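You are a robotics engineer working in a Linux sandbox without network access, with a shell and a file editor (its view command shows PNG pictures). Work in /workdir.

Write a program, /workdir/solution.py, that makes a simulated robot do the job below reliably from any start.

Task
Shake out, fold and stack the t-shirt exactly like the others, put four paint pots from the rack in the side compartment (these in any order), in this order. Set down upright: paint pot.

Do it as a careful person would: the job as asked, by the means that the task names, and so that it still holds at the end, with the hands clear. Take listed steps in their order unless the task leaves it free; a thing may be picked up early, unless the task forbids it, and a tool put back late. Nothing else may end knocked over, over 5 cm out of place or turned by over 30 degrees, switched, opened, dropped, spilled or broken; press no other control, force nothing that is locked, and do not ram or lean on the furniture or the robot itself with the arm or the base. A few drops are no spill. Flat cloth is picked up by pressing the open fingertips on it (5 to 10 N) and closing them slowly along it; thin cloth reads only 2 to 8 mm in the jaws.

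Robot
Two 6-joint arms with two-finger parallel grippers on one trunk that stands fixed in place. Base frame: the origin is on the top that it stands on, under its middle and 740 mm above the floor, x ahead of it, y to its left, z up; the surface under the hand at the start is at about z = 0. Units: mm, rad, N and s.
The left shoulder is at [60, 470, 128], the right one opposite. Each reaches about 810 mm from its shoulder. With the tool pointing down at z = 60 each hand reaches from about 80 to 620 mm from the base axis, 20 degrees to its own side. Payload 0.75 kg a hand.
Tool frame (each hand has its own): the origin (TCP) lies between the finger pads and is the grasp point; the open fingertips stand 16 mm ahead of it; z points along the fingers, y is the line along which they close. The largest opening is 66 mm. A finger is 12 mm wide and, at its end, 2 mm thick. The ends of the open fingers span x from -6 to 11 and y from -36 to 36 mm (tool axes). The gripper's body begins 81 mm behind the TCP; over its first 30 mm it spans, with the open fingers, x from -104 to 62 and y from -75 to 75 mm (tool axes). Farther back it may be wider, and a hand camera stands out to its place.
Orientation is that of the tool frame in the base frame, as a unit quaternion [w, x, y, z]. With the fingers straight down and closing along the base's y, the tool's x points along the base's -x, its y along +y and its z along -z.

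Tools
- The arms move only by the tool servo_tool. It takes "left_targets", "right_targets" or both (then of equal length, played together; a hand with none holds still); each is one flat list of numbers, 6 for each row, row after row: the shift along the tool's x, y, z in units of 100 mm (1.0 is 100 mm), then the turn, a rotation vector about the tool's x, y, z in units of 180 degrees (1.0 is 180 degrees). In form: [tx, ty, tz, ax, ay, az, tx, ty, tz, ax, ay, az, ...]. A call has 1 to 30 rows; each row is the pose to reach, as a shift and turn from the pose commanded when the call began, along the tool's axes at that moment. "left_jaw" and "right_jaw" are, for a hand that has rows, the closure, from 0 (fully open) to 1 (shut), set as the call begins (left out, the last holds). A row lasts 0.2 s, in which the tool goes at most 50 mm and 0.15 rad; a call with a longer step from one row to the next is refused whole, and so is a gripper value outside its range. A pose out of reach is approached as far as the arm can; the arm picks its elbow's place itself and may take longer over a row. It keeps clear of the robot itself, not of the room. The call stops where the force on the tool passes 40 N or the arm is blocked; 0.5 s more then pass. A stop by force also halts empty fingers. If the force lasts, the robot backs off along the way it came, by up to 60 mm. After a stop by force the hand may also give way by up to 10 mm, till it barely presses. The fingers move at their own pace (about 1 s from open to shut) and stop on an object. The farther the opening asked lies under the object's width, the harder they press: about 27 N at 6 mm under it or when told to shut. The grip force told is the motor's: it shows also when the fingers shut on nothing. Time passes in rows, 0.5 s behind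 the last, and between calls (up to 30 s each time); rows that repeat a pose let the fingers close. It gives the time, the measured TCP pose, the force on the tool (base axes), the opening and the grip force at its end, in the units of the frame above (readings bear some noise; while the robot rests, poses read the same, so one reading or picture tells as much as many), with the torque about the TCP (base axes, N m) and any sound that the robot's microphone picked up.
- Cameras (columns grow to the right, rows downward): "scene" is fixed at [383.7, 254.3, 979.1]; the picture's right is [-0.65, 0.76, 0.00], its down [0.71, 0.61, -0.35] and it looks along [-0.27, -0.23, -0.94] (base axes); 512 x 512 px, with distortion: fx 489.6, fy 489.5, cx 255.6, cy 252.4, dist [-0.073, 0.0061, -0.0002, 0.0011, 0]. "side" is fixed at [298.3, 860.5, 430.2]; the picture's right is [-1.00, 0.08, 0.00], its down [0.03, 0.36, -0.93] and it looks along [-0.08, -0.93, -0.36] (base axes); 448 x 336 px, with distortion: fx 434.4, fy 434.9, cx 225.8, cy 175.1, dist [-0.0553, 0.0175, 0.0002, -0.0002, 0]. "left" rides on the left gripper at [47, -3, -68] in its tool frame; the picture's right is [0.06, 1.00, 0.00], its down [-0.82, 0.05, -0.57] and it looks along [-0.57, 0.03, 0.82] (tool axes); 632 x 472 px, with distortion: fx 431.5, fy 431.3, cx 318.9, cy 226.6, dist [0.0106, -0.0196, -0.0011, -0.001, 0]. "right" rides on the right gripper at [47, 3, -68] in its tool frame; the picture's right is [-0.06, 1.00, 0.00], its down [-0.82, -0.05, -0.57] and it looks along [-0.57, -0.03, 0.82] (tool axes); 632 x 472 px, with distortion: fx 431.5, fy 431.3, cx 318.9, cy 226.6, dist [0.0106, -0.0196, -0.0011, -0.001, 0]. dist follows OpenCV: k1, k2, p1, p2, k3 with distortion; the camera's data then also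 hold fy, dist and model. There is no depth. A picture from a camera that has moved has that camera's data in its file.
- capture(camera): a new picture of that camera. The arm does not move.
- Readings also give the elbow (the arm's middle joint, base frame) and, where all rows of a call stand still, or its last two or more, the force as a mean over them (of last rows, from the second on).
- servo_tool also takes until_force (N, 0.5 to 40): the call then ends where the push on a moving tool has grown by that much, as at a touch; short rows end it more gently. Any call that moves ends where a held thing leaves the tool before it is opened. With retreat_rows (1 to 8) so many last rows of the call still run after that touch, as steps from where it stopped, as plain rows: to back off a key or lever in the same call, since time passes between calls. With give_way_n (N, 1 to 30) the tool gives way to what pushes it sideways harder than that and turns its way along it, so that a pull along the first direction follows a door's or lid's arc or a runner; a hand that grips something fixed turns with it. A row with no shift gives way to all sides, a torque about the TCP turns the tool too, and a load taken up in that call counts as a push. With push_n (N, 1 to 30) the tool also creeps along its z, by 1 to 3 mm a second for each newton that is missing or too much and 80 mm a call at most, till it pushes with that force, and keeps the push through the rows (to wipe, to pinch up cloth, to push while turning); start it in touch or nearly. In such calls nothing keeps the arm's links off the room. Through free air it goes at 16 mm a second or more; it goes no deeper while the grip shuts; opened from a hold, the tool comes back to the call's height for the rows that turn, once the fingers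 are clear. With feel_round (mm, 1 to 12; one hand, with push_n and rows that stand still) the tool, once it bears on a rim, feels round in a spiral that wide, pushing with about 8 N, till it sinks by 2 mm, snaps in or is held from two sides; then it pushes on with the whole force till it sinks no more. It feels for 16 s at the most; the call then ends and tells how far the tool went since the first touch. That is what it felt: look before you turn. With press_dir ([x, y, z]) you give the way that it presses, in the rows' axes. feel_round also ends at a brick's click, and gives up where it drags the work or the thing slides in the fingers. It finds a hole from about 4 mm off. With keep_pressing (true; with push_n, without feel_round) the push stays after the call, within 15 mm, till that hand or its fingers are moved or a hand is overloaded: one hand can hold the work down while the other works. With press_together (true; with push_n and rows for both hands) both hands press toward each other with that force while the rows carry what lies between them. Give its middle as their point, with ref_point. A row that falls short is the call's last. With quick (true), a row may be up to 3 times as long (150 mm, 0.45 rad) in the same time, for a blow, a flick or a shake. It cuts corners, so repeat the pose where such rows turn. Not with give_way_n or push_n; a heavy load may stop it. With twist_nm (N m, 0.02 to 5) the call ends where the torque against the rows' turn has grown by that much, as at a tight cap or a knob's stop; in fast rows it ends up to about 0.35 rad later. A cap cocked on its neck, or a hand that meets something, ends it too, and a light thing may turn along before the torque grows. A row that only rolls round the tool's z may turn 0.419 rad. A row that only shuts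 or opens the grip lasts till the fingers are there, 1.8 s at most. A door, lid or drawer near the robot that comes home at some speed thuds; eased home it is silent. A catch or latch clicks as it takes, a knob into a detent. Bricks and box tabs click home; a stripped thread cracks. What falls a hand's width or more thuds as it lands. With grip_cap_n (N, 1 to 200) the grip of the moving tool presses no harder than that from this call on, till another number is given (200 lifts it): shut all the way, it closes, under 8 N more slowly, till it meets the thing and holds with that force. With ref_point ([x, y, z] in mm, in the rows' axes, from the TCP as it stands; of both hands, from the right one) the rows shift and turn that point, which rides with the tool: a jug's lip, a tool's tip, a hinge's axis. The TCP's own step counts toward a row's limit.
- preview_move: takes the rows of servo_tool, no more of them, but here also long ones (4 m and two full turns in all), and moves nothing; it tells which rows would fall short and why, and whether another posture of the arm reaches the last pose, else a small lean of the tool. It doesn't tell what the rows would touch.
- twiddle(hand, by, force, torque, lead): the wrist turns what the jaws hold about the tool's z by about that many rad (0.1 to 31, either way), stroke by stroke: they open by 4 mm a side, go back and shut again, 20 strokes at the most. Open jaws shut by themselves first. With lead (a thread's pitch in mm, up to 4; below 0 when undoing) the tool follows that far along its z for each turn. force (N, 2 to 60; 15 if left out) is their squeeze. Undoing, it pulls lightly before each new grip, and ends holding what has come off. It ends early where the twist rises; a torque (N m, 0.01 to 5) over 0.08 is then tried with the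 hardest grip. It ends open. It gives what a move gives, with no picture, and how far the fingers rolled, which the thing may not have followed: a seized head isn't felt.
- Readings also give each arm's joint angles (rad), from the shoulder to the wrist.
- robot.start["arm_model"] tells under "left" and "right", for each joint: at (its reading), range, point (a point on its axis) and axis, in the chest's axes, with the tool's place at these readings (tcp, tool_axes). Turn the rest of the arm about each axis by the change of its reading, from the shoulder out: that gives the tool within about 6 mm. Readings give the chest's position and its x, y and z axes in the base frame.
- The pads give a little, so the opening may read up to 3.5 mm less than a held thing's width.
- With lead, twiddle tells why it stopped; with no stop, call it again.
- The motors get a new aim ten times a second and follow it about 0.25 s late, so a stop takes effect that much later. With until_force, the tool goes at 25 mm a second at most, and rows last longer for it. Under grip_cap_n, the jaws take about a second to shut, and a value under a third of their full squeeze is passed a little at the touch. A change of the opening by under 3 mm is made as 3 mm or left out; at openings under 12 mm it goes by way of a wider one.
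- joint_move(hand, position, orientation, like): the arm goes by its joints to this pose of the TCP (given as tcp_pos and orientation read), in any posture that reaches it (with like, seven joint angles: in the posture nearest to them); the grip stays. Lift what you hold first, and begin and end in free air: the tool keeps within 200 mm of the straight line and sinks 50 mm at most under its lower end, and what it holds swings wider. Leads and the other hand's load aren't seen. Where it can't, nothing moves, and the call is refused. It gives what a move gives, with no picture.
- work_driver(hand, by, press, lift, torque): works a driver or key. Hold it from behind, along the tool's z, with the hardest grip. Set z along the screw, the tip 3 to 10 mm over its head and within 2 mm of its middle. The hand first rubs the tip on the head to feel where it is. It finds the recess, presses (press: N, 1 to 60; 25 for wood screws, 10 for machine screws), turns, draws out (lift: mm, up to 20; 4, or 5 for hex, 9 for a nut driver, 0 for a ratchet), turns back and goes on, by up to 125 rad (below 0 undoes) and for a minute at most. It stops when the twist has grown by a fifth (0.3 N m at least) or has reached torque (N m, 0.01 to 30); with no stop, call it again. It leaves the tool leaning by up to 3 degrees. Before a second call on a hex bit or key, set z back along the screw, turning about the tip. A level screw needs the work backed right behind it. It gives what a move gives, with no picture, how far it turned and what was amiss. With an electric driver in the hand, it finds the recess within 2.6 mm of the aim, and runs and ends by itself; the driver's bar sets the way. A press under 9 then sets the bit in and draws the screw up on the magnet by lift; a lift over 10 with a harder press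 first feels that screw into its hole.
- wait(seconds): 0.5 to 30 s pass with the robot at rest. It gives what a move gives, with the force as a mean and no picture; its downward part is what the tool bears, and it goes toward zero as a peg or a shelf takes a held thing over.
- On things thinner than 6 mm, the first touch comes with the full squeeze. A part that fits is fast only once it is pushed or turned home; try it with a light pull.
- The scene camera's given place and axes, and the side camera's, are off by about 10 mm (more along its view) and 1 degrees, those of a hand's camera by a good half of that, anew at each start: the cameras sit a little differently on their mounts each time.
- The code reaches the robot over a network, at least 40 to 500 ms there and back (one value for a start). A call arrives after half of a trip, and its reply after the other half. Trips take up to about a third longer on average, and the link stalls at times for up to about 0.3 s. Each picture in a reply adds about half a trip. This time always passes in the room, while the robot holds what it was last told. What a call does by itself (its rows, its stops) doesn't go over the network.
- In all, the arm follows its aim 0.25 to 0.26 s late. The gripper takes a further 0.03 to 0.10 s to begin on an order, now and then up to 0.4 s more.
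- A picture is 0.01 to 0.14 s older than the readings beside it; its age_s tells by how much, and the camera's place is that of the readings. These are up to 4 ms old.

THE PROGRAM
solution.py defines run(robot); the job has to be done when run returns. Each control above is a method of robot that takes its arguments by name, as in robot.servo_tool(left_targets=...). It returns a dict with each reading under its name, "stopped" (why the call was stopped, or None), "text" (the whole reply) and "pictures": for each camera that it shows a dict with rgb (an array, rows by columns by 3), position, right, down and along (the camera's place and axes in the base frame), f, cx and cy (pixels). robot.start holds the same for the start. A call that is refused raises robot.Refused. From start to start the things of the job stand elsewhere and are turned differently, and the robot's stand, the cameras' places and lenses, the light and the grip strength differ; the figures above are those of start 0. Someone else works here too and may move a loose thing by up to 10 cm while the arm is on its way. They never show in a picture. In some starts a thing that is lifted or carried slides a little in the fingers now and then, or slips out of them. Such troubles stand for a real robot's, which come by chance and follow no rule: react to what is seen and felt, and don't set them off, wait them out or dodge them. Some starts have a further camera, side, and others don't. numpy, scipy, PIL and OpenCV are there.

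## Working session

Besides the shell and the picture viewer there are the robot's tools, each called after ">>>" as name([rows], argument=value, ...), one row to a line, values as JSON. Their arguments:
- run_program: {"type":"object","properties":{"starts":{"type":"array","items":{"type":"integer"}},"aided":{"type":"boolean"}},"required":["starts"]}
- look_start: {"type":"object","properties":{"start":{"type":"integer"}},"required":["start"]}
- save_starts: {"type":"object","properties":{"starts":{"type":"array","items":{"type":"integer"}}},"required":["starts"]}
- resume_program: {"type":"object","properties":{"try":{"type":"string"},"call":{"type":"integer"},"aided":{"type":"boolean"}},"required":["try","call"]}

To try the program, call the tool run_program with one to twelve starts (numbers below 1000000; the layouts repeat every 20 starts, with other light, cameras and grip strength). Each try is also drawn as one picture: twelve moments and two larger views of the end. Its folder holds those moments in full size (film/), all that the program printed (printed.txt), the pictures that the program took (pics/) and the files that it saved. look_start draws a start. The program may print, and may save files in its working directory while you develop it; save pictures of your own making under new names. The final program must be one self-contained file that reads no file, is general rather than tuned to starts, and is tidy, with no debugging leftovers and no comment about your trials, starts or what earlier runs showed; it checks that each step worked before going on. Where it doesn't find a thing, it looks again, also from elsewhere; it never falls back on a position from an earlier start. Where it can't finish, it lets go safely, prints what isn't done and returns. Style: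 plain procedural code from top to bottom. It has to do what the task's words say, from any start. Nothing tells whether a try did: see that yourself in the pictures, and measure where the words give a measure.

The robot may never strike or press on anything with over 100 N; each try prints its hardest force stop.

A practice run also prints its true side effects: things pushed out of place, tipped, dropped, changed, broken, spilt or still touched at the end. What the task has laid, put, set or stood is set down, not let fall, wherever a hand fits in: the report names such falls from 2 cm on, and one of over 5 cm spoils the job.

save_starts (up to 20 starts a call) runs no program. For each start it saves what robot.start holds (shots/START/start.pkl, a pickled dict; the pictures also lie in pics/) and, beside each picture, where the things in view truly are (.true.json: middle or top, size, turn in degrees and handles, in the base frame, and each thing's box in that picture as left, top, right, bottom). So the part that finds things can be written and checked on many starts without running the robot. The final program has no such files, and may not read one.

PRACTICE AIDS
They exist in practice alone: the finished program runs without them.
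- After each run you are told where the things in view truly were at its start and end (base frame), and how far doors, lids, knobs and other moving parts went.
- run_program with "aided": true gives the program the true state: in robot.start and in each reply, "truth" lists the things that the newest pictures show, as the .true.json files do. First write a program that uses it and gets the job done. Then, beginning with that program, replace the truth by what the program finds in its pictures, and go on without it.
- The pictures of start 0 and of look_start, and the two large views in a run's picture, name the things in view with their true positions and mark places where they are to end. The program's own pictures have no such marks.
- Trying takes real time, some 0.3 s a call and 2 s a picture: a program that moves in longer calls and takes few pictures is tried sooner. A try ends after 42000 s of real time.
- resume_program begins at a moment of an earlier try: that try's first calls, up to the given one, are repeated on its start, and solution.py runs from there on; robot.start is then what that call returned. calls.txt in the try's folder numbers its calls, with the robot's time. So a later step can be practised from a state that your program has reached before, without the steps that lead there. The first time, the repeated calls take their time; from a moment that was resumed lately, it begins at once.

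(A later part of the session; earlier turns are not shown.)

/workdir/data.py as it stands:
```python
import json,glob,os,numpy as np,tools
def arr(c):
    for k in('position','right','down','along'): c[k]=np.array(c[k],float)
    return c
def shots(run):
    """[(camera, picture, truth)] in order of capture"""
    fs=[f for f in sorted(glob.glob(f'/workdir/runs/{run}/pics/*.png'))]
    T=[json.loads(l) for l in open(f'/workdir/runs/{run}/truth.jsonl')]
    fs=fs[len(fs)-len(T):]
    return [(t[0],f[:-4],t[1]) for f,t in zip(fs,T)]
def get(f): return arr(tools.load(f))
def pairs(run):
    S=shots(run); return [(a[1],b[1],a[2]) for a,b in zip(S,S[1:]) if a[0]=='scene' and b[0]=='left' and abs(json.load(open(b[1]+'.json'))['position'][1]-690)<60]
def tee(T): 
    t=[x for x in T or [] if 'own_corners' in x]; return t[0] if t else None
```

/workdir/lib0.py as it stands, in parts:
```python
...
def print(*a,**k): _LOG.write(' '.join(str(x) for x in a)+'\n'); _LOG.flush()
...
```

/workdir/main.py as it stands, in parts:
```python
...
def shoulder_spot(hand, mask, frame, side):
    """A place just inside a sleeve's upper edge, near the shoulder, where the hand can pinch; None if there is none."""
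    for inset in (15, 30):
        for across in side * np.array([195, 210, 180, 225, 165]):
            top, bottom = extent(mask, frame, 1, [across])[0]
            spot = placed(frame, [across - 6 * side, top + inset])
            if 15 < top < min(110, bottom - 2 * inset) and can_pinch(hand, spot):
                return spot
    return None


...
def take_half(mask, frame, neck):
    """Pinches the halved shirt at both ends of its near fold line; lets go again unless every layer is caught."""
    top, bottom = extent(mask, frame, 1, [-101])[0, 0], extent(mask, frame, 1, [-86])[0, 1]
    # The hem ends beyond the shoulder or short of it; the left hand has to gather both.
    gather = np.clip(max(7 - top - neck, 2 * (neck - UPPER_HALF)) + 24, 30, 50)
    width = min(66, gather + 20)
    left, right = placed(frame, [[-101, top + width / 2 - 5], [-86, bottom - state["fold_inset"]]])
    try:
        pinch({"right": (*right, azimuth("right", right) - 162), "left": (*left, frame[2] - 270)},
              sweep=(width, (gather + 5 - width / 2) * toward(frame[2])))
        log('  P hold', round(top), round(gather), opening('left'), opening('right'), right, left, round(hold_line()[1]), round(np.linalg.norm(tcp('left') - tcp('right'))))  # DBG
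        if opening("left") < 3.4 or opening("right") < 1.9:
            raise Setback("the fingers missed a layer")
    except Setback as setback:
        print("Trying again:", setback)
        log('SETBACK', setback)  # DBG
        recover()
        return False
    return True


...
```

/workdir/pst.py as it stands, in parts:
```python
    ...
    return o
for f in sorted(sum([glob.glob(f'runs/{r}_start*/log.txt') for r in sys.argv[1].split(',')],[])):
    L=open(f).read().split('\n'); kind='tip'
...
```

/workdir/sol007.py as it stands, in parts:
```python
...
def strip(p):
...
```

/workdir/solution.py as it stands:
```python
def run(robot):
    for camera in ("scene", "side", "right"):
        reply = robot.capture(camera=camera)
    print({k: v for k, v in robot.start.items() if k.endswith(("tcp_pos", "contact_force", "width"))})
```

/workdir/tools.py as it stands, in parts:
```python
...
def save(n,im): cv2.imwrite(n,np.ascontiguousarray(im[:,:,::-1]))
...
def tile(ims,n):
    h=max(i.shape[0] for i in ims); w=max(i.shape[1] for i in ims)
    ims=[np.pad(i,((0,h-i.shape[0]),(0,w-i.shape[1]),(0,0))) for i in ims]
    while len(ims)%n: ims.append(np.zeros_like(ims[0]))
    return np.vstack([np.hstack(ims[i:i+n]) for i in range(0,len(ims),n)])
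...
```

>>> resume_program(try="040_start109", call=509, aided=true)

```text
start 109: the program ran to its end; ended at 938 s after 3 calls; force stops 0; side effects: tee is still touched; picture: runs/043_start109/film.png
truly, at the start (base frame, mm): teal t-shirt middle [321.0, 333.0, 30.0], its own corners (two of the hem, then the upper outer ends) [[308.0, 254.0, 2.0], [351.0, 325.0, 5.0], [407.0, 330.0, 1.0], [238.0, 270.0, 1.0]], the middle of its top edge [336.0, 433.0, 9.0], 17% lying open; paint pot middle [154.0, -110.0, 30.0], turned 91.0 degrees; side compartment top [355.0, 2.0, 4.0], turned 91.0 degrees; paint pot middle [155.0, -170.0, 30.0], turned 91.0 degrees; paint pot middle [153.0, 10.0, 30.0], turned 91.0 degrees; paint pot middle [153.0, -50.0, 30.0], turned 91.0 degrees; folded t-shirt middle [363.0, -169.0, 35.0], turned 92.0 degrees; gift box middle [358.0, -123.0, 15.0], turned 91.0 degrees; folded t-shirt middle [356.0, -173.0, 14.0], turned 91.0 degrees; rack middle [154.0, -80.0, 5.0], turned 91.0 degrees
truly, at the end (base frame, mm): teal t-shirt middle [638.0, 226.0, 73.0], its own corners (two of the hem, then the upper outer ends) [[626.0, 395.0, -55.0], [597.0, 63.0, -49.0], [660.0, 24.0, 70.0], [599.0, 433.0, 56.0]], the middle of its top edge [647.0, 235.0, -43.0], 12% lying open; paint pot middle [150.0, -111.0, 30.0], turned 93.0 degrees; side compartment top [324.0, 13.0, 4.0], turned 96.0 degrees; paint pot middle [153.0, -171.0, 30.0], turned 94.0 degrees; paint pot middle [143.0, 9.0, 30.0], turned 93.0 degrees; paint pot middle [146.0, -51.0, 30.0], turned 93.0 degrees; gift box middle [338.0, -111.0, 15.0], turned 96.0 degrees; folded t-shirt middle [347.0, -157.0, 35.0], turned 97.0 degrees; folded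 t-shirt middle [338.0, -165.0, 14.0], turned 96.0 degrees
{'left_tcp_pos': [634.2, 385.8, 193.8], 'left_contact_force': [-14.2, 3.1, -4.7], 'left_gripper_width': 3.4, 'right_tcp_pos': [610.7, 59.5, 189.6], 'right_contact_force': [-4.4, -5.9, 0.8], 'right_gripper_width': 2.0}
```

>>> resume_program(try="040_start109", call=510, aided=true)

```text
start 109: the program ran to its end; ended at 942 s after 3 calls; force stops 0; side effects: tee is still touched; picture: runs/044_start109/film.png
truly, at the start (base frame, mm): teal t-shirt middle [321.0, 333.0, 30.0], its own corners (two of the hem, then the upper outer ends) [[308.0, 254.0, 2.0], [351.0, 325.0, 5.0], [407.0, 330.0, 1.0], [238.0, 270.0, 1.0]], the middle of its top edge [336.0, 433.0, 9.0], 17% lying open; paint pot middle [154.0, -110.0, 30.0], turned 91.0 degrees; side compartment top [355.0, 2.0, 4.0], turned 91.0 degrees; paint pot middle [155.0, -170.0, 30.0], turned 91.0 degrees; paint pot middle [153.0, 10.0, 30.0], turned 91.0 degrees; paint pot middle [153.0, -50.0, 30.0], turned 91.0 degrees; folded t-shirt middle [363.0, -169.0, 35.0], turned 92.0 degrees; gift box middle [358.0, -123.0, 15.0], turned 91.0 degrees; folded t-shirt middle [356.0, -173.0, 14.0], turned 91.0 degrees; rack middle [154.0, -80.0, 5.0], turned 91.0 degrees
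truly, at the end (base frame, mm): teal t-shirt middle [311.0, 291.0, 7.0], its own corners (two of the hem, then the upper outer ends) [[453.0, 448.0, 5.0], [409.0, 99.0, 4.0], [292.0, 77.0, 18.0], [344.0, 547.0, 8.0]], the middle of its top edge [427.0, 285.0, 7.0], 53% lying open; paint pot middle [150.0, -111.0, 30.0], turned 93.0 degrees; side compartment top [324.0, 13.0, 4.0], turned 96.0 degrees; paint pot middle [153.0, -171.0, 30.0], turned 94.0 degrees; paint pot middle [143.0, 9.0, 30.0], turned 93.0 degrees; paint pot middle [146.0, -51.0, 30.0], turned 93.0 degrees; rack middle [148.0, -81.0, 5.0], turned 94.0 degrees; gift box middle [338.0, -111.0, 15.0], turned 96.0 degrees; folded t-shirt middle [347.0, -157.0, 35.0], turned 97.0 degrees; folded t-shirt middle [338.0, -165.0, 14.0], turned 96.0 degrees
{'left_tcp_pos': [239.7, 463.2, 33.9], 'left_contact_force': [2.1, -1.8, 2.6], 'left_gripper_width': 3.3, 'right_tcp_pos': [202.7, 135.7, 40.3], 'right_contact_force': [-3.8, -19.4, -1.4], 'right_gripper_width': 2.0}
```

>>> resume_program(try="040_start109", call=534, aided=true)

```text
start 109: the program ran to its end; ended at 983 s after 3 calls; force stops 0; side effects: tee is still touched; picture: runs/045_start109/film.png
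truly, at the start (base frame, mm): teal t-shirt middle [321.0, 333.0, 30.0], its own corners (two of the hem, then the upper outer ends) [[308.0, 254.0, 2.0], [351.0, 325.0, 5.0], [407.0, 330.0, 1.0], [238.0, 270.0, 1.0]], the middle of its top edge [336.0, 433.0, 9.0], 17% lying open; paint pot middle [154.0, -110.0, 30.0], turned 91.0 degrees; side compartment top [355.0, 2.0, 4.0], turned 91.0 degrees; paint pot middle [155.0, -170.0, 30.0], turned 91.0 degrees; paint pot middle [153.0, 10.0, 30.0], turned 91.0 degrees; paint pot middle [153.0, -50.0, 30.0], turned 91.0 degrees; folded t-shirt middle [363.0, -169.0, 35.0], turned 92.0 degrees; gift box middle [358.0, -123.0, 15.0], turned 91.0 degrees; folded t-shirt middle [356.0, -173.0, 14.0], turned 91.0 degrees; rack middle [154.0, -80.0, 5.0], turned 91.0 degrees
truly, at the end (base frame, mm): teal t-shirt middle [347.0, -96.0, 270.0], its own corners (two of the hem, then the upper outer ends) [[225.0, -62.0, 142.0], [240.0, -74.0, 301.0], [351.0, -56.0, 238.0], [326.0, -142.0, 52.0]], the middle of its top edge [232.0, -99.0, 314.0], 11% lying open; paint pot middle [150.0, -111.0, 30.0], turned 93.0 degrees; side compartment top [325.0, 13.0, 4.0], turned 96.0 degrees; paint pot middle [153.0, -171.0, 30.0], turned 94.0 degrees; paint pot middle [143.0, 9.0, 30.0], turned 93.0 degrees; paint pot middle [146.0, -51.0, 30.0], turned 93.0 degrees; folded t-shirt middle [348.0, -157.0, 35.0], turned 97.0 degrees; gift box middle [338.0, -111.0, 15.0], turned 96.0 degrees; folded t-shirt middle [338.0, -165.0, 14.0], turned 96.0 degrees; rack middle [148.0, -81.0, 5.0], turned 94.0 degrees
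{'left_tcp_pos': [254.1, -71.5, 378.4], 'left_contact_force': [-1.0, 8.0, -3.7], 'left_gripper_width': 4.5, 'right_tcp_pos': [436.5, -102.7, 395.5], 'right_contact_force': [5.9, 6.3, 3.0], 'right_gripper_width': 2.9}
```

>>> resume_program(try="040_start109", call=541, aided=true)

```text
start 109: the program ran to its end; ended at 998 s after 3 calls; force stops 0; side effects: none; picture: runs/046_start109/film.png
truly, at the start (base frame, mm): teal t-shirt middle [321.0, 333.0, 30.0], its own corners (two of the hem, then the upper outer ends) [[308.0, 254.0, 2.0], [351.0, 325.0, 5.0], [407.0, 330.0, 1.0], [238.0, 270.0, 1.0]], the middle of its top edge [336.0, 433.0, 9.0], 17% lying open; paint pot middle [154.0, -110.0, 30.0], turned 91.0 degrees; side compartment top [355.0, 2.0, 4.0], turned 91.0 degrees; paint pot middle [155.0, -170.0, 30.0], turned 91.0 degrees; paint pot middle [153.0, 10.0, 30.0], turned 91.0 degrees; paint pot middle [153.0, -50.0, 30.0], turned 91.0 degrees; folded t-shirt middle [363.0, -169.0, 35.0], turned 92.0 degrees; gift box middle [358.0, -123.0, 15.0], turned 91.0 degrees; folded t-shirt middle [356.0, -173.0, 14.0], turned 91.0 degrees; rack middle [154.0, -80.0, 5.0], turned 91.0 degrees
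truly, at the end (base frame, mm): teal t-shirt middle [346.0, -163.0, 57.0], its own corners (two of the hem, then the upper outer ends) [[244.0, -191.0, 47.0], [220.0, -130.0, 48.0], [338.0, -191.0, 51.0], [350.0, -147.0, 54.0]], the middle of its top edge [229.0, -174.0, 52.0], 29% lying open; paint pot middle [150.0, -111.0, 30.0], turned 93.0 degrees; side compartment top [325.0, 13.0, 4.0], turned 96.0 degrees; paint pot middle [153.0, -171.0, 30.0], turned 94.0 degrees; paint pot middle [143.0, 9.0, 30.0], turned 93.0 degrees; paint pot middle [146.0, -51.0, 30.0], turned 93.0 degrees; folded t-shirt middle [348.0, -157.0, 35.0], turned 97.0 degrees; folded t-shirt middle [338.0, -165.0, 14.0], turned 96.0 degrees; gift box middle [338.0, -111.0, 15.0], turned 96.0 degrees
{'left_tcp_pos': [402.4, 659.9, 340.0], 'left_contact_force': [-4.3, -2.8, -5.5], 'left_gripper_width': 65.5, 'right_tcp_pos': [281.5, -428.5, 279.7], 'right_contact_force': [6.3, 1.2, 3.7], 'right_gripper_width': 65.8}
```

>>> resume_program(try="040_start109", call=580, aided=true)

```text
start 109: the program ran to its end; ended at 1048 s after 3 calls; force stops 0; side effects: none; picture: runs/047_start109/film.png
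truly, at the start (base frame, mm): teal t-shirt middle [321.0, 333.0, 30.0], its own corners (two of the hem, then the upper outer ends) [[308.0, 254.0, 2.0], [351.0, 325.0, 5.0], [407.0, 330.0, 1.0], [238.0, 270.0, 1.0]], the middle of its top edge [336.0, 433.0, 9.0], 17% lying open; paint pot middle [154.0, -110.0, 30.0], turned 91.0 degrees; side compartment top [355.0, 2.0, 4.0], turned 91.0 degrees; paint pot middle [155.0, -170.0, 30.0], turned 91.0 degrees; paint pot middle [153.0, 10.0, 30.0], turned 91.0 degrees; paint pot middle [153.0, -50.0, 30.0], turned 91.0 degrees; folded t-shirt middle [363.0, -169.0, 35.0], turned 92.0 degrees; gift box middle [358.0, -123.0, 15.0], turned 91.0 degrees; folded t-shirt middle [356.0, -173.0, 14.0], turned 91.0 degrees; rack middle [154.0, -80.0, 5.0], turned 91.0 degrees
truly, at the end (base frame, mm): teal t-shirt middle [345.0, -163.0, 56.0], its own corners (two of the hem, then the upper outer ends) [[244.0, -191.0, 47.0], [220.0, -130.0, 47.0], [338.0, -190.0, 51.0], [350.0, -147.0, 54.0]], the middle of its top edge [228.0, -173.0, 52.0], 30% lying open; paint pot middle [150.0, -111.0, 30.0], turned 93.0 degrees; side compartment top [325.0, 14.0, 4.0], turned 96.0 degrees; paint pot middle [153.0, -171.0, 30.0], turned 94.0 degrees; paint pot middle [143.0, 9.0, 30.0], turned 93.0 degrees; paint pot middle [146.0, -51.0, 30.0], turned 93.0 degrees; folded t-shirt middle [348.0, -157.0, 35.0], turned 97.0 degrees; folded t-shirt middle [338.0, -165.0, 14.0], turned 96.0 degrees; gift box middle [339.0, -111.0, 15.0], turned 96.0 degrees
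{'left_tcp_pos': [402.0, 661.0, 340.9], 'left_contact_force': [-0.3, 0.4, -0.4], 'left_gripper_width': 65.5, 'right_tcp_pos': [280.7, -428.0, 279.0], 'right_contact_force': [5.6, 2.4, 4.1], 'right_gripper_width': 65.3}
```

```bash
cd /workdir; awk '$1>=600' runs/040_start109/calls.txt | awk '{printf "%s:%s:%s ", $1,int($2),substr($4,1,1)}'
```

```text
600:1070:j 601:1071:j 602:1071:c 603:1075:s 604:1075:c 605:1076:s 606:1076:c 607:1077:s 608:1077:c 609:1080:s 610:1081:s 611:1084:s 612:1084:c 613:1085:s 614:1086:s 615:1087:s 616:1088:s 617:1089:s 618:1092:s 619:1093:j 620:1093:j 621:1093:c 622:1097:s 623:1097:c 624:1098:s 625:1098:c 626:1099:s 627:1100:c 628:1100:s 629:1101:c 630:1101:s 631:1102:c 632:1108:s 633:1109:s 634:1110:s 635:1113:s 636:1113:j 637:1114:j 638:1114:c 639:1118:s 640:1118:c 641:1119:s 642:1119:c 643:1120:s 644:1120:c 645:1126:s 646:1127:s 647:1129:s 648:1131:s 649:1132:j 650:1133:j 651:1133:c 652:1137:s 653:1137:c 654:1138:s 655:1138:c 656:1139:s 657:1139:c 658:1140:s 659:1140:c 660:1141:s 661:1141:c 662:1146:s 663:1147:s 664:1149:s 665:1151:s 666:1152:j 667:1153:j 668:1153:c 669:1157:s 670:1157:c 671:1158:s 672:1158:c 673:1159:s 674:1159:c 675:1161:s 676:1162:s 677:1165:s 678:1166:c 679:1167:s 680:1168:s 681:1169:s 682:1170:s 683:1171:s 684:1173:s 685:1174:j 686:1175:j 687:1175:c 688:1179:s 689:1179:c 690:1180:s 691:1180:c 692:1181:s 693:1181:c 694:1182:s 695:1182:c 696:1183:s 697:1183:c 698:1189:s 699:1190:s 700:1191:s 701:1193:s 702:1194:j 703:1195:j 704:1195:c 705:1199:s 706:1199:c 707:1200:s 708:1200:c 709:1201:s 710:1201:c 711:1202:s 712:1202:c 713:1203:s 714:1203:c 715:1209:s 716:1209:s 717:1211:s 718:1213:s 719:1214:j 720:1215:j 721:1215:c 722:1219:s 723:1219:c 724:1220:s 725:1220:c 726:1221:s 727:1221:c 728:1227:s 729:1228:s 730:1229:s 731:1231:s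 732:1232:j 733:1233:j 734:1233:c 735:1237:s 736:1237:c 737:1238:s 738:1238:c 739:1239:s 740:1239:c 741:1240:s 742:1240:c 743:1241:s 744:1241:c 745:1247:s 746:1248:s 747:1249:s 748:1251:s 749:1252:j 750:1253:j 
```

>>> resume_program(try="040_start109", call=632, aided=true)

```text
start 109: the program ran to its end; ended at 1109 s after 3 calls; force stops 0; side effects: gift box is still touched; paint yellow is still touched; tee is still touched; picture: runs/048_start109/film.png
truly, at the start (base frame, mm): teal t-shirt middle [321.0, 333.0, 30.0], its own corners (two of the hem, then the upper outer ends) [[308.0, 254.0, 2.0], [351.0, 325.0, 5.0], [407.0, 330.0, 1.0], [238.0, 270.0, 1.0]], the middle of its top edge [336.0, 433.0, 9.0], 17% lying open; paint pot middle [154.0, -110.0, 30.0], turned 91.0 degrees; side compartment top [355.0, 2.0, 4.0], turned 91.0 degrees; paint pot middle [155.0, -170.0, 30.0], turned 91.0 degrees; paint pot middle [153.0, 10.0, 30.0], turned 91.0 degrees; paint pot middle [153.0, -50.0, 30.0], turned 91.0 degrees; folded t-shirt middle [363.0, -169.0, 35.0], turned 92.0 degrees; gift box middle [358.0, -123.0, 15.0], turned 91.0 degrees; folded t-shirt middle [356.0, -173.0, 14.0], turned 91.0 degrees; rack middle [154.0, -80.0, 5.0], turned 91.0 degrees
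truly, at the end (base frame, mm): teal t-shirt middle [337.0, -162.0, 56.0], its own corners (two of the hem, then the upper outer ends) [[236.0, -189.0, 47.0], [212.0, -128.0, 46.0], [329.0, -189.0, 51.0], [342.0, -146.0, 54.0]], the middle of its top edge [219.0, -171.0, 52.0], 30% lying open; paint pot middle [358.0, 15.0, 28.0], turned 10.0 degrees; side compartment top [319.0, 15.0, 4.0], turned 95.0 degrees; paint pot middle [309.0, 11.0, 28.0], turned 13.0 degrees; paint pot middle [159.0, -175.0, 30.0], turned 95.0 degrees; paint pot middle [155.0, -115.0, 31.0], turned 96.0 degrees; rack middle [149.0, -85.0, 5.0], turned 95.0 degrees; gift box middle [331.0, -110.0, 15.0], turned 95.0 degrees; folded t-shirt middle [339.0, -156.0, 35.0], turned 96.0 degrees; folded t-shirt middle [330.0, -163.0, 14.0], turned 95.0 degrees
{'left_tcp_pos': [401.9, 661.2, 340.9], 'left_contact_force': [0.0, 0.7, -0.1], 'left_gripper_width': 65.5, 'right_tcp_pos': [167.9, -113.5, 37.3], 'right_contact_force': [2.2, -3.3, 2.8], 'right_gripper_width': 48.1}
```

```bash
cd /workdir; python - <<'EOF'
import glob,cv2,json
from data import get
from tools import tile,save
f=sorted(glob.glob('runs/048_start109/pics/*.png')); print(f)
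r=get([x for x in f if 'right' in x][-1][:-4])['rgb']; s=get([x for x in f if 'side' in x][-1][:-4])['rgb']
save('v/a.png',tile([r,cv2.resize(s[110:228,160:318],(632,472),interpolation=cv2.INTER_CUBIC)],2))
R=[json.loads(l) for l in open('runs/037_start80/truth.jsonl')]
for x in R[-1][1]:
    if 'shirt' in x['name'] or x['name']=='rack': print(x)
EOF
grep -h CHECK runs/037_start*/log.txt | cut -d']' -f2-5 | cut -c1-90
```

```text
['runs/048_start109/pics/699_scene.png', 'runs/048_start109/pics/700_side.png', 'runs/048_start109/pics/701_right.png']
{'name': 'teal t-shirt', 'centre': [381.0, -181.0, 61.0], 'corners': [[471.0, -88.0, 65.0], [280.0, -70.0, 55.0], [248.0, -259.0, 44.0], [495.0, -257.0, 66.0]], 'top_z': 89.0, 'own_corners': [[271.0, -141.0, 48.0], [268.0, -96.0, 47.0], [400.0, -205.0, 68.0], [352.0, -172.0, 47.0]], 'lies_open': 0.24, 'neck': [276.0, -188.0, 65.0]}
{'name': 'folded t-shirt', 'centre': [370.0, -184.0, 35.0], 'size': [215.0, 244.0, 21.0], 'yaw': 88.0, 'tilt': 0, 'foot_top_z': [25.0, 45.0]}
{'name': 'folded t-shirt', 'centre': [363.0, -184.0, 14.0], 'size': [215.0, 244.0, 21.0], 'yaw': 87.0, 'tilt': 0, 'foot_top_z': [2.0, 26.0]}
 out [2 4] [-6 -2] tips 1 mid 0 slant -0.0 offset [-4.3 -4.3] (0.0, array([-1.3,  2.3, -1.
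 out [ 2 -1] [-9  7] tips 5 mid -1 slant 0.02 offset [-4.3 -2.4] (0.0, array([-1.3,  2.2, 
 out [-2  0] [3 5] tips 6 mid -1 slant -0.11 offset [ 4.8 -2.3] (6.0, array([ 0.5,  0.1, -
 out [5 5] [ 7 -5] tips -2 mid -7 slant -0.07 offset [ 2.5 -5.6] (6.0, array([ 0.6,  0.2, 
 out [6 9] [ 4 -5] tips -6 mid -13 slant -0.03 offset [ 1.7 -7.8] (9.0, array([ 2.7, -0.4,
 out [ 4 -5] [13  8] tips 13 mid 10 slant -0.04 offset [8.1 3.7] (-9.0, array([-2.2, -0.8,
 out [ 6 -1] [ 2 -2] tips 14 mid 1 slant -0.1 offset [-0.3 -1.1] (-9.0, array([-2.2, -0.8,
 out [ 5 -1] [16 -8] tips 0 mid 2 slant 0.03 offset [ 6.  -3.9] (-9.0, array([-2.1, -0.8, 
 out [ 2 -2] [2 6] tips -8 mid 6 slant -0.04 offset [-0.5  3.1] (-15.0, array([-2. ,  0.2,
 out [3 1] [ 0 12] tips -1 mid -11 slant -0.01 offset [-0.9  2.8] (0.0, array([-1.5,  1.8,
 out [-7 -2] [-5 14] tips 5 mid 6 slant -0.07 offset [0.5 4.9] (-3.0, array([-1.4,  1.8, -
 out [2 5] [ 3 -5] tips 1 mid -15 slant -0.02 offset [ 1.4 -8.4] (-6.0, array([-0.2, -2.5,
 out [ 7 -2] [ 2 -5] tips -1 mid -7 slant -0.06 offset [-1.5 -4. ] (-6.0, array([-0.2, -2.
 out [9 7] [-1 -5] tips -2 mid -13 slant -0.1 offset [-2.6 -8.1] (-15.0, array([ 0.2, -2.9
 out [ 2 12] [ 9 -8] tips 2 mid -21 slant -0.11 offset [ 3.7 -9.4] (3.0, array([ 2.2, -1.7
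 out [8 0] [ 4 -3] tips 5 mid 11 slant 0.03 offset [-0.4 -4.7] (12.0, array([2. , 1.9, 3.8
 out [5 7] [1 0] tips 11 mid 10 slant 0.04 offset [-1. -5.] (18.0, array([1.7, 1.9, 3.3
 out [7 1] [9 3] tips 0 mid 1 slant 0.03 offset [ 1.6 -1. ] (0.0, array([-0.8,  1. , -2.1
 out [ 6 -4] [9 4] tips 11 mid -6 slant -0.04 offset [0.6 2.7] (0.0, array([-0.6,  0.9, -1
 out [7 5] [ 7 -1] tips 3 mid -9 slant -0.17 offset [ 0.6 -0.8] (-6.0, array([-1.1, -0.4, 
 out [-7 12] [-5  3] tips -9 mid 3 slant -0.14 offset [ 0.5 -5.1] (-6.0, array([-1.4, -0.6
 out [-7 16] [  8 -12] tips -7 mid -11 slant -0.03 offset [  7.9 -14.6] (-6.0, array([-1.5
```

View /workdir/v/a.png

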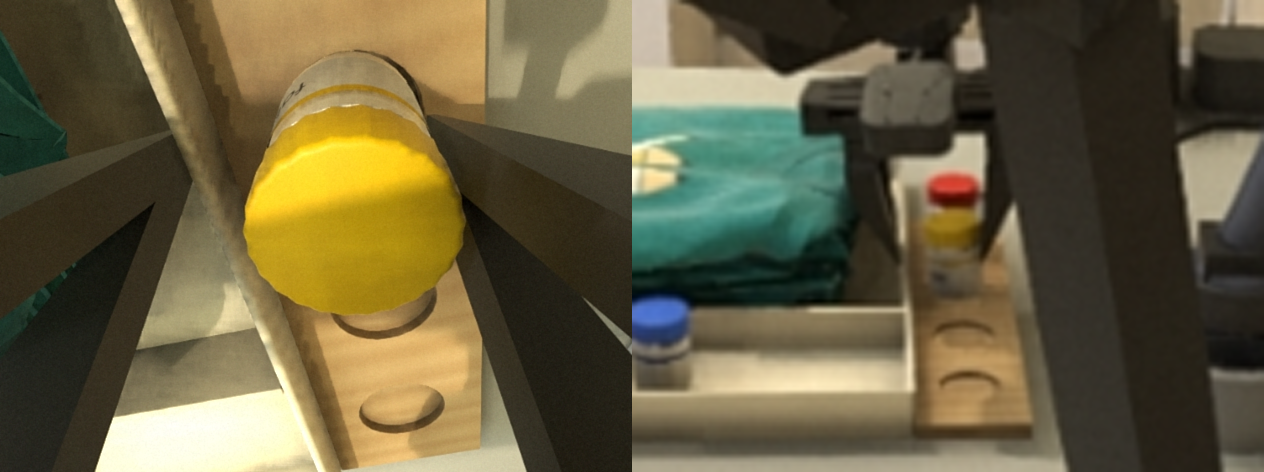

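```bash
cd /workdir
python - <<'EOF'
from PIL import Image, ImageDraw
import numpy as np
from scipy import ndimage
out=[]
for s in [100,102,103,104,107,109,110]:
    F=Image.open(f'runs/040_start{s}/film.png').convert('RGB')
    for k in range(1,11):
        im=F.crop((60+320*(k%4),200*(k//4),260+320*(k%4),200*(k//4)+200))
        a=np.array(im).astype(int); m=(a[...,1]-a[...,0]>0.3*a[...,1]+4)&(a[...,2]-a[...,0]>0.2*a[...,1])
        l,n=ndimage.label(ndimage.binary_dilation(m,iterations=2)); c=np.bincount(l[m])[1:]
        if (c>60).sum()==1 and 600<c.max()<2600:
            y,x=np.median(np.argwhere(l==1+c.argmax()),0).astype(int)
            t=im.crop((x-40,y-40,x+40,y+40)).resize((260,260),Image.LANCZOS); ImageDraw.Draw(t).text((4,4),f'{s} #{k}',fill=(255,0,0)); out.append(t)
W=Image.new('RGB',(6*260,260*((len(out)+5)//6)))
for i,t in enumerate(out): W.paste(t,(260*(i%6),260*(i//6)))
W.save('v/a.png'); print(len(out))
EOF
sed -n '/^def hand_view/,/^def over_slot/p' parts/i_pots.py; sed -n '/^def untidiness/,/^def fold_and_stack/p' parts/h_fold.py; cat o_pots.py
```

```text
17
def hand_view():
    """The right hand's picture, with the camera placed by the wide open fingers that it sees."""
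    camera = look("right")
    if "hand_shift" not in state:
        shift = calibrate_hand(camera, tcp("right"), tool_axes("right"))
        log('   hand', state.get('hand_fix'))  # DBG
        if shift is None:
            return camera
        state["hand_shift"] = shift
    return corrected(camera, np.r_[tool_axes("right") @ state["hand_shift"], 0, 0, 0])


def settle(place, step=25):
    """Moves the right hand's TCP to a place by its readings, which trail the command."""
    go({"right": [state["goal"]["right"][:3] + place - tcp("right")]}, step=step)


def pick_pot(colour, spot, others):
    """Centres the right hand on a pot's lid by its camera and grips the pot."""
    def clearance(yaw):
        fingers = spot + np.outer([-42, 42], toward(yaw + 90))
        return min([40.0] + [np.linalg.norm(fingers - other, axis=1).min() for other in others])

    yaw = max((90, 45, 0, 135), key=clearance)
    go({"right": [(*spot, 190, yaw), (*spot, 94, yaw)]}, jaws={"right": 66})
    lid = measure_lid(hand_view(), colour, np.r_[spot, POT_HEIGHT + 5])
    log('   lid', colour, state.get('lid_fit'))  # DBG
    if lid is None:
        raise Setback(f"the {colour} pot is not where it was")
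    settle(lid + [0, 0, 26])
    for last_look in (False, False, False, True):
        lid = measure_lid(hand_view(), colour, lid)
        if lid is None:
            raise Setback(f"the {colour} pot is not where it was")
        miss = lid - [0, 0, GRASP_DEPTH] - tcp("right")
        log('   lid', state.get('lid_fit'), 'miss', miss)  # DBG
        if last_look or np.all(np.abs(miss) < [3, 3, 6]):
            break
        settle(lid - [0, 0, GRASP_DEPTH])
    grip({"right": 0}, grip_cap_n=18)
    if not holds_pot():
        raise Setback(f"the {colour} pot was not gripped")
    return POT_HEIGHT - (lid[2] - tcp("right")[2])


def over_slot(slot, height):
def untidiness():
    """Looks down on the stacked shirt and aims the next attempt by it; its worst fault as a share of the limit."""
    park()
    track_box(look("scene"))
    pile = pile_frame()
    go({"right": [(*placed(pile, [-5, 6]), 415, pile[2] - 90, -33)]})
    log('STACKED patted')  # DBG
    faults, offset = inspect_top(register_on_box(look("right")), pile)
    state["stack_shift"] = np.clip(state["stack_shift"] - 0.6 * offset, -9, 9)
    if faults.get("creased", 0) > 1:
        state["fold_inset"] = 11
    return max(faults.values())


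def fold_and_stack():
import os
N = int(os.getcwd().split('start')[1].split('_')[0])
def stack_shirt(): return []
_over_slot = over_slot
count = [0]
def over_slot(slot, height):
    count[0] += 1
    if N % 4 == 1 and count[0] == 2:
        state['box'] = state['box'] + [10, 60, 0]
    if N % 4 == 2 and count[0] == 2:
        _over_slot(slot, height); raise Setback('test')
    if N % 4 in (0, 3):
        x, y = state['goal']['right'][:2]
        for _ in range(3):
            go({'right': [(x, y, 200), (x + 100, y - 100, 260), (x, y, 200), (x, y, CARRY_HEIGHT)]})
    return _over_slot(slot, height)
```

View /workdir/v/a.png

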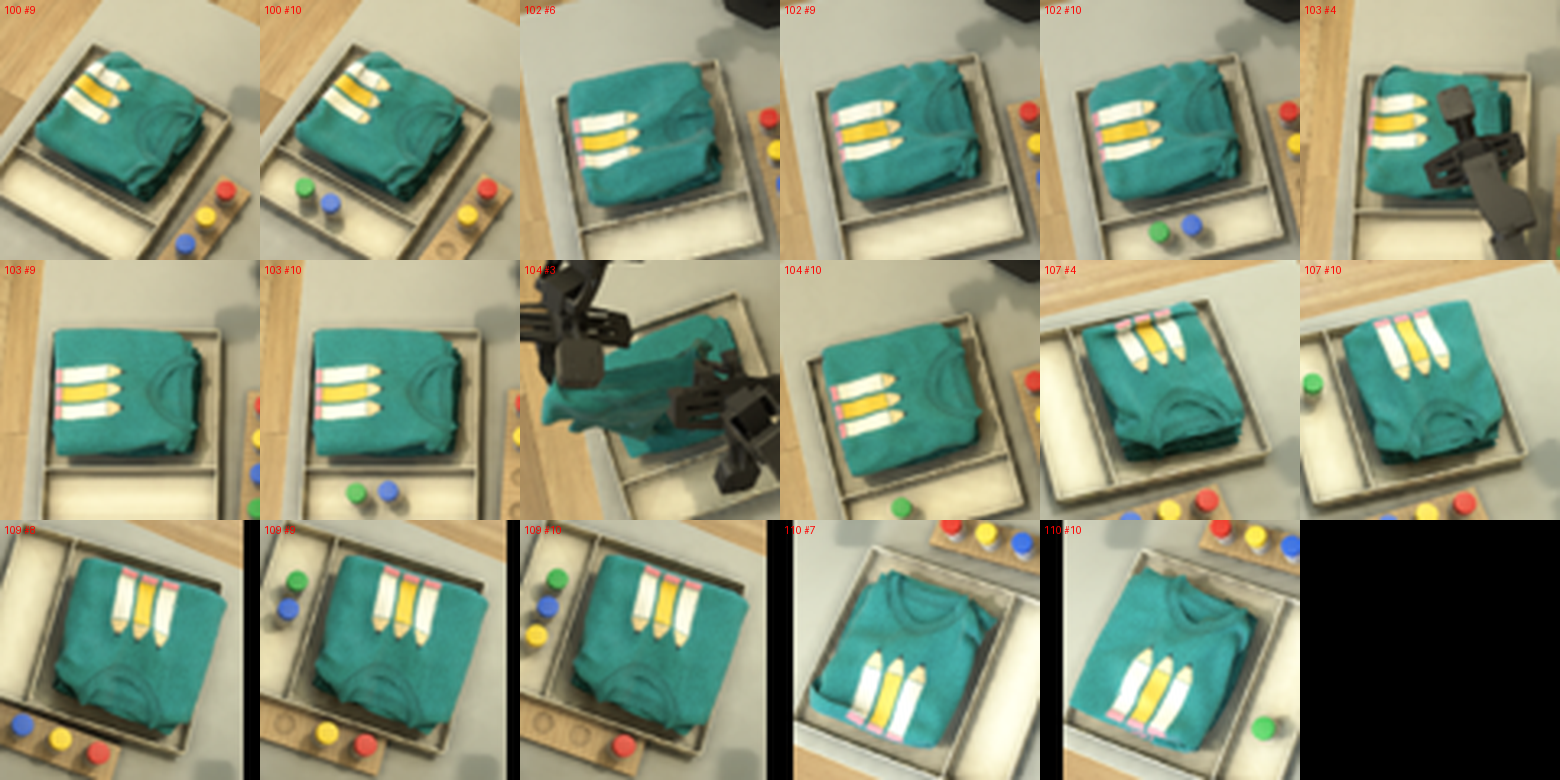

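```bash
cd /workdir; python - <<'EOF'
import glob,re
for r in('036','037'):
  print(r,[l.strip() for l in open(glob.glob(f'runs/{r}_*/solution.py')[0]) if 'bottom -' in l and '-86' in l or '[-101' in l and 'left, right' in l or 'left, right = placed' in l])
  for f in sorted(glob.glob(f'runs/{r}_start*/log.txt')):
    L=open(f).read().split('\n'); ev=[]; on=False
    for l in L:
        if l.startswith('HALF'): ev=[]; on=True
        elif on and 'MISSED' in l: ev.append(l.strip()[7:].replace(' ','').replace("'",''))
        elif on and 'P hold' in l: p=l.split(); ev.append(f'L{p[4]} R{p[5]} span {p[-2]} {p[-1]}')
        elif on and l.startswith('SETBACK'): print(f[14:16],*ev,l); on=False
        elif on and l.startswith('CHECK'): print(f[14:16],*ev,l[6:l.index(']')+1] if r=='037' else ''); on=False
        elif l.startswith('ROUND'): on=False
EOF
python - <<'EOF'
from PIL import Image, ImageDraw
import numpy as np
from scipy import ndimage
out=[]
for s in range(68,80):
    F=Image.open(f'/workdir/runs/036_start{s}/film.png').convert('RGB'); k=11
    im=F.crop((60+320*(k%4),200*(k//4),260+320*(k%4),200*(k//4)+200))
    a=np.array(im).astype(int); m=(a[...,1]-a[...,0]>0.3*a[...,1]+4)&(a[...,2]-a[...,0]>0.2*a[...,1])
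    l,n=ndimage.label(ndimage.binary_dilation(m,iterations=2)); c=np.bincount(l[m])[1:]
    y,x=np.median(np.argwhere(l==1+c.argmax()),0).astype(int)
    t=im.crop((x-40,y-40,x+40,y+40)).resize((240,240),Image.LANCZOS); ImageDraw.Draw(t).text((4,4),f'{s}',fill=(255,0,0)); out.append(t)
W=Image.new('RGB',(6*240,480))
for i,t in enumerate(out): W.paste(t,(240*(i%6),240*(i//6)))
W.save('/workdir/v/a.png')
EOF
```

```text
036 ['left, right = placed(frame, [[-101, top + width / 2 - 5], [-86, bottom - 21]])']
68 L6.8 R2.4 span 176 169 
68 L4.8 R3.6 span 181 174 
69 {left:3.7} L4.8 R3.7 span 175 167 
70 {right:1.9} L6.1 R2.3 span 184 173 
71 L4.7 R3.1 span 168 156 
71 L6.7 R3.2 span 173 163 
72 {left:4.1} L5.3 R3.2 span 177 171 
73 L7.8 R3.7 span 173 162 
73 L6.5 R3.7 span 180 170 
74 {left:3.6} {left:4.0} L4.0 R4.4 span 179 173 
75 {left:4.2} L4.9 R4.1 span 170 166 
76 {left:3.7} {left:3.7} L3.7 R4.1 span 174 164 
76 L5.2 R5.2 span 171 160 
77 L5.7 R6.5 span 174 168 
77 L7.3 R3.4 span 173 166 
78 L5.7 R3.6 span 172 161 
79 {left:3.6} {left:4.1} L3.6 R4.3 span 167 163 
79 {left:3.8} {left:3.6} L7.0 R4.1 span 165 163 
037 ['left, right = placed(frame, [[-101, top + width / 2 - 5], [-86, bottom - state["fold_inset"]]])']
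80 L5.4 R4.1 span 178 169 [0.26, 0.29, 0.02, 0.02, 0.32, 0.4]
80 L4.9 R4.1 span 176 167 [0.44, 0.46, 0.16, 0.12, 0.36, 0.38]
81 L7.1 R3.2 span 174 170 [0.28, 0.52, 0.46, 0.57, 0.18, 0.44]
81 L7.4 R3.2 span 178 176 [0.4, 0.13, 0.28, 0.37, 0.04, 0.42]
82 L5.6 R3.3 span 186 177 [0.54, 0.04, 0.51, 0.17, 0.12, 0.47]
83 L6.9 R3.6 span 174 169 [0.75, 0.82, 0.55, 0.2, 0.01, 0.39]
83 L4.8 R5.0 span 166 162 [0.39, 0.85, 0.48, 0.51, 0.01, 6.15]
83 L7.3 R4.0 span 180 171 [0.94, 0.23, 0.09, 0.17, 0.12, 0.33]
84 L4.7 R4.0 span 167 158 [0.38, 0.12, 0.42, 0.21, 0.25, 0.41]
85 L6.6 R3.4 span 184 174 [0.71, 0.17, 0.42, 0.06, 0.21, 0.32]
85 {left:3.4} {left:2.2} L2.9 R3.1 span 181 177 SETBACK the fingers missed a layer
85 L6.5 R4.0 span 182 175 [0.83, 0.45, 0.57, 0.36, 0.35, 0.36]
86 L6.9 R2.3 span 177 172 [0.33, 0.29, 0.57, 0.11, 0.23, 0.31]
86 L7.3 R3.3 span 175 167 [0.4, 0.19, 0.25, 0.31, 0.15, 0.29]
87 L5.7 R3.1 span 180 168 [0.53, 0.14, 0.51, 0.51, 0.07, 0.33]
88 L7.0 R2.4 span 183 173 [0.68, 0.31, 0.8, 0.57, 0.21, 0.37]
89 L6.7 R4.0 span 170 167 [0.47, 0.45, 0.41, 0.16, 0.07, 0.3]
89 L4.6 R3.4 span 179 167 [0.4, 0.73, 0.37, 0.2, 0.27, 0.33]
90 L6.2 R3.6 span 183 171 [0.52, 0.23, 0.09, 0.17, 0.01, 0.43]
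90 L6.2 R4.4 span 175 164 [0.54, 0.75, 0.21, 0.19, 0.13, 0.32]
91 {left:4.3} {left:4.0} L4.0 R3.8 span 178 164 [0.44, 0.36, 0.42, 0.87, 0.25, 0.42]
91 L6.1 R2.2 span 184 173 [0.7, 0.2, 0.74, 0.69, 0.28, 0.35]
91 L6.1 R2.2 span 181 174 [0.94, 0.08, 0.44, 0.14, 0.34, 0.36]
```

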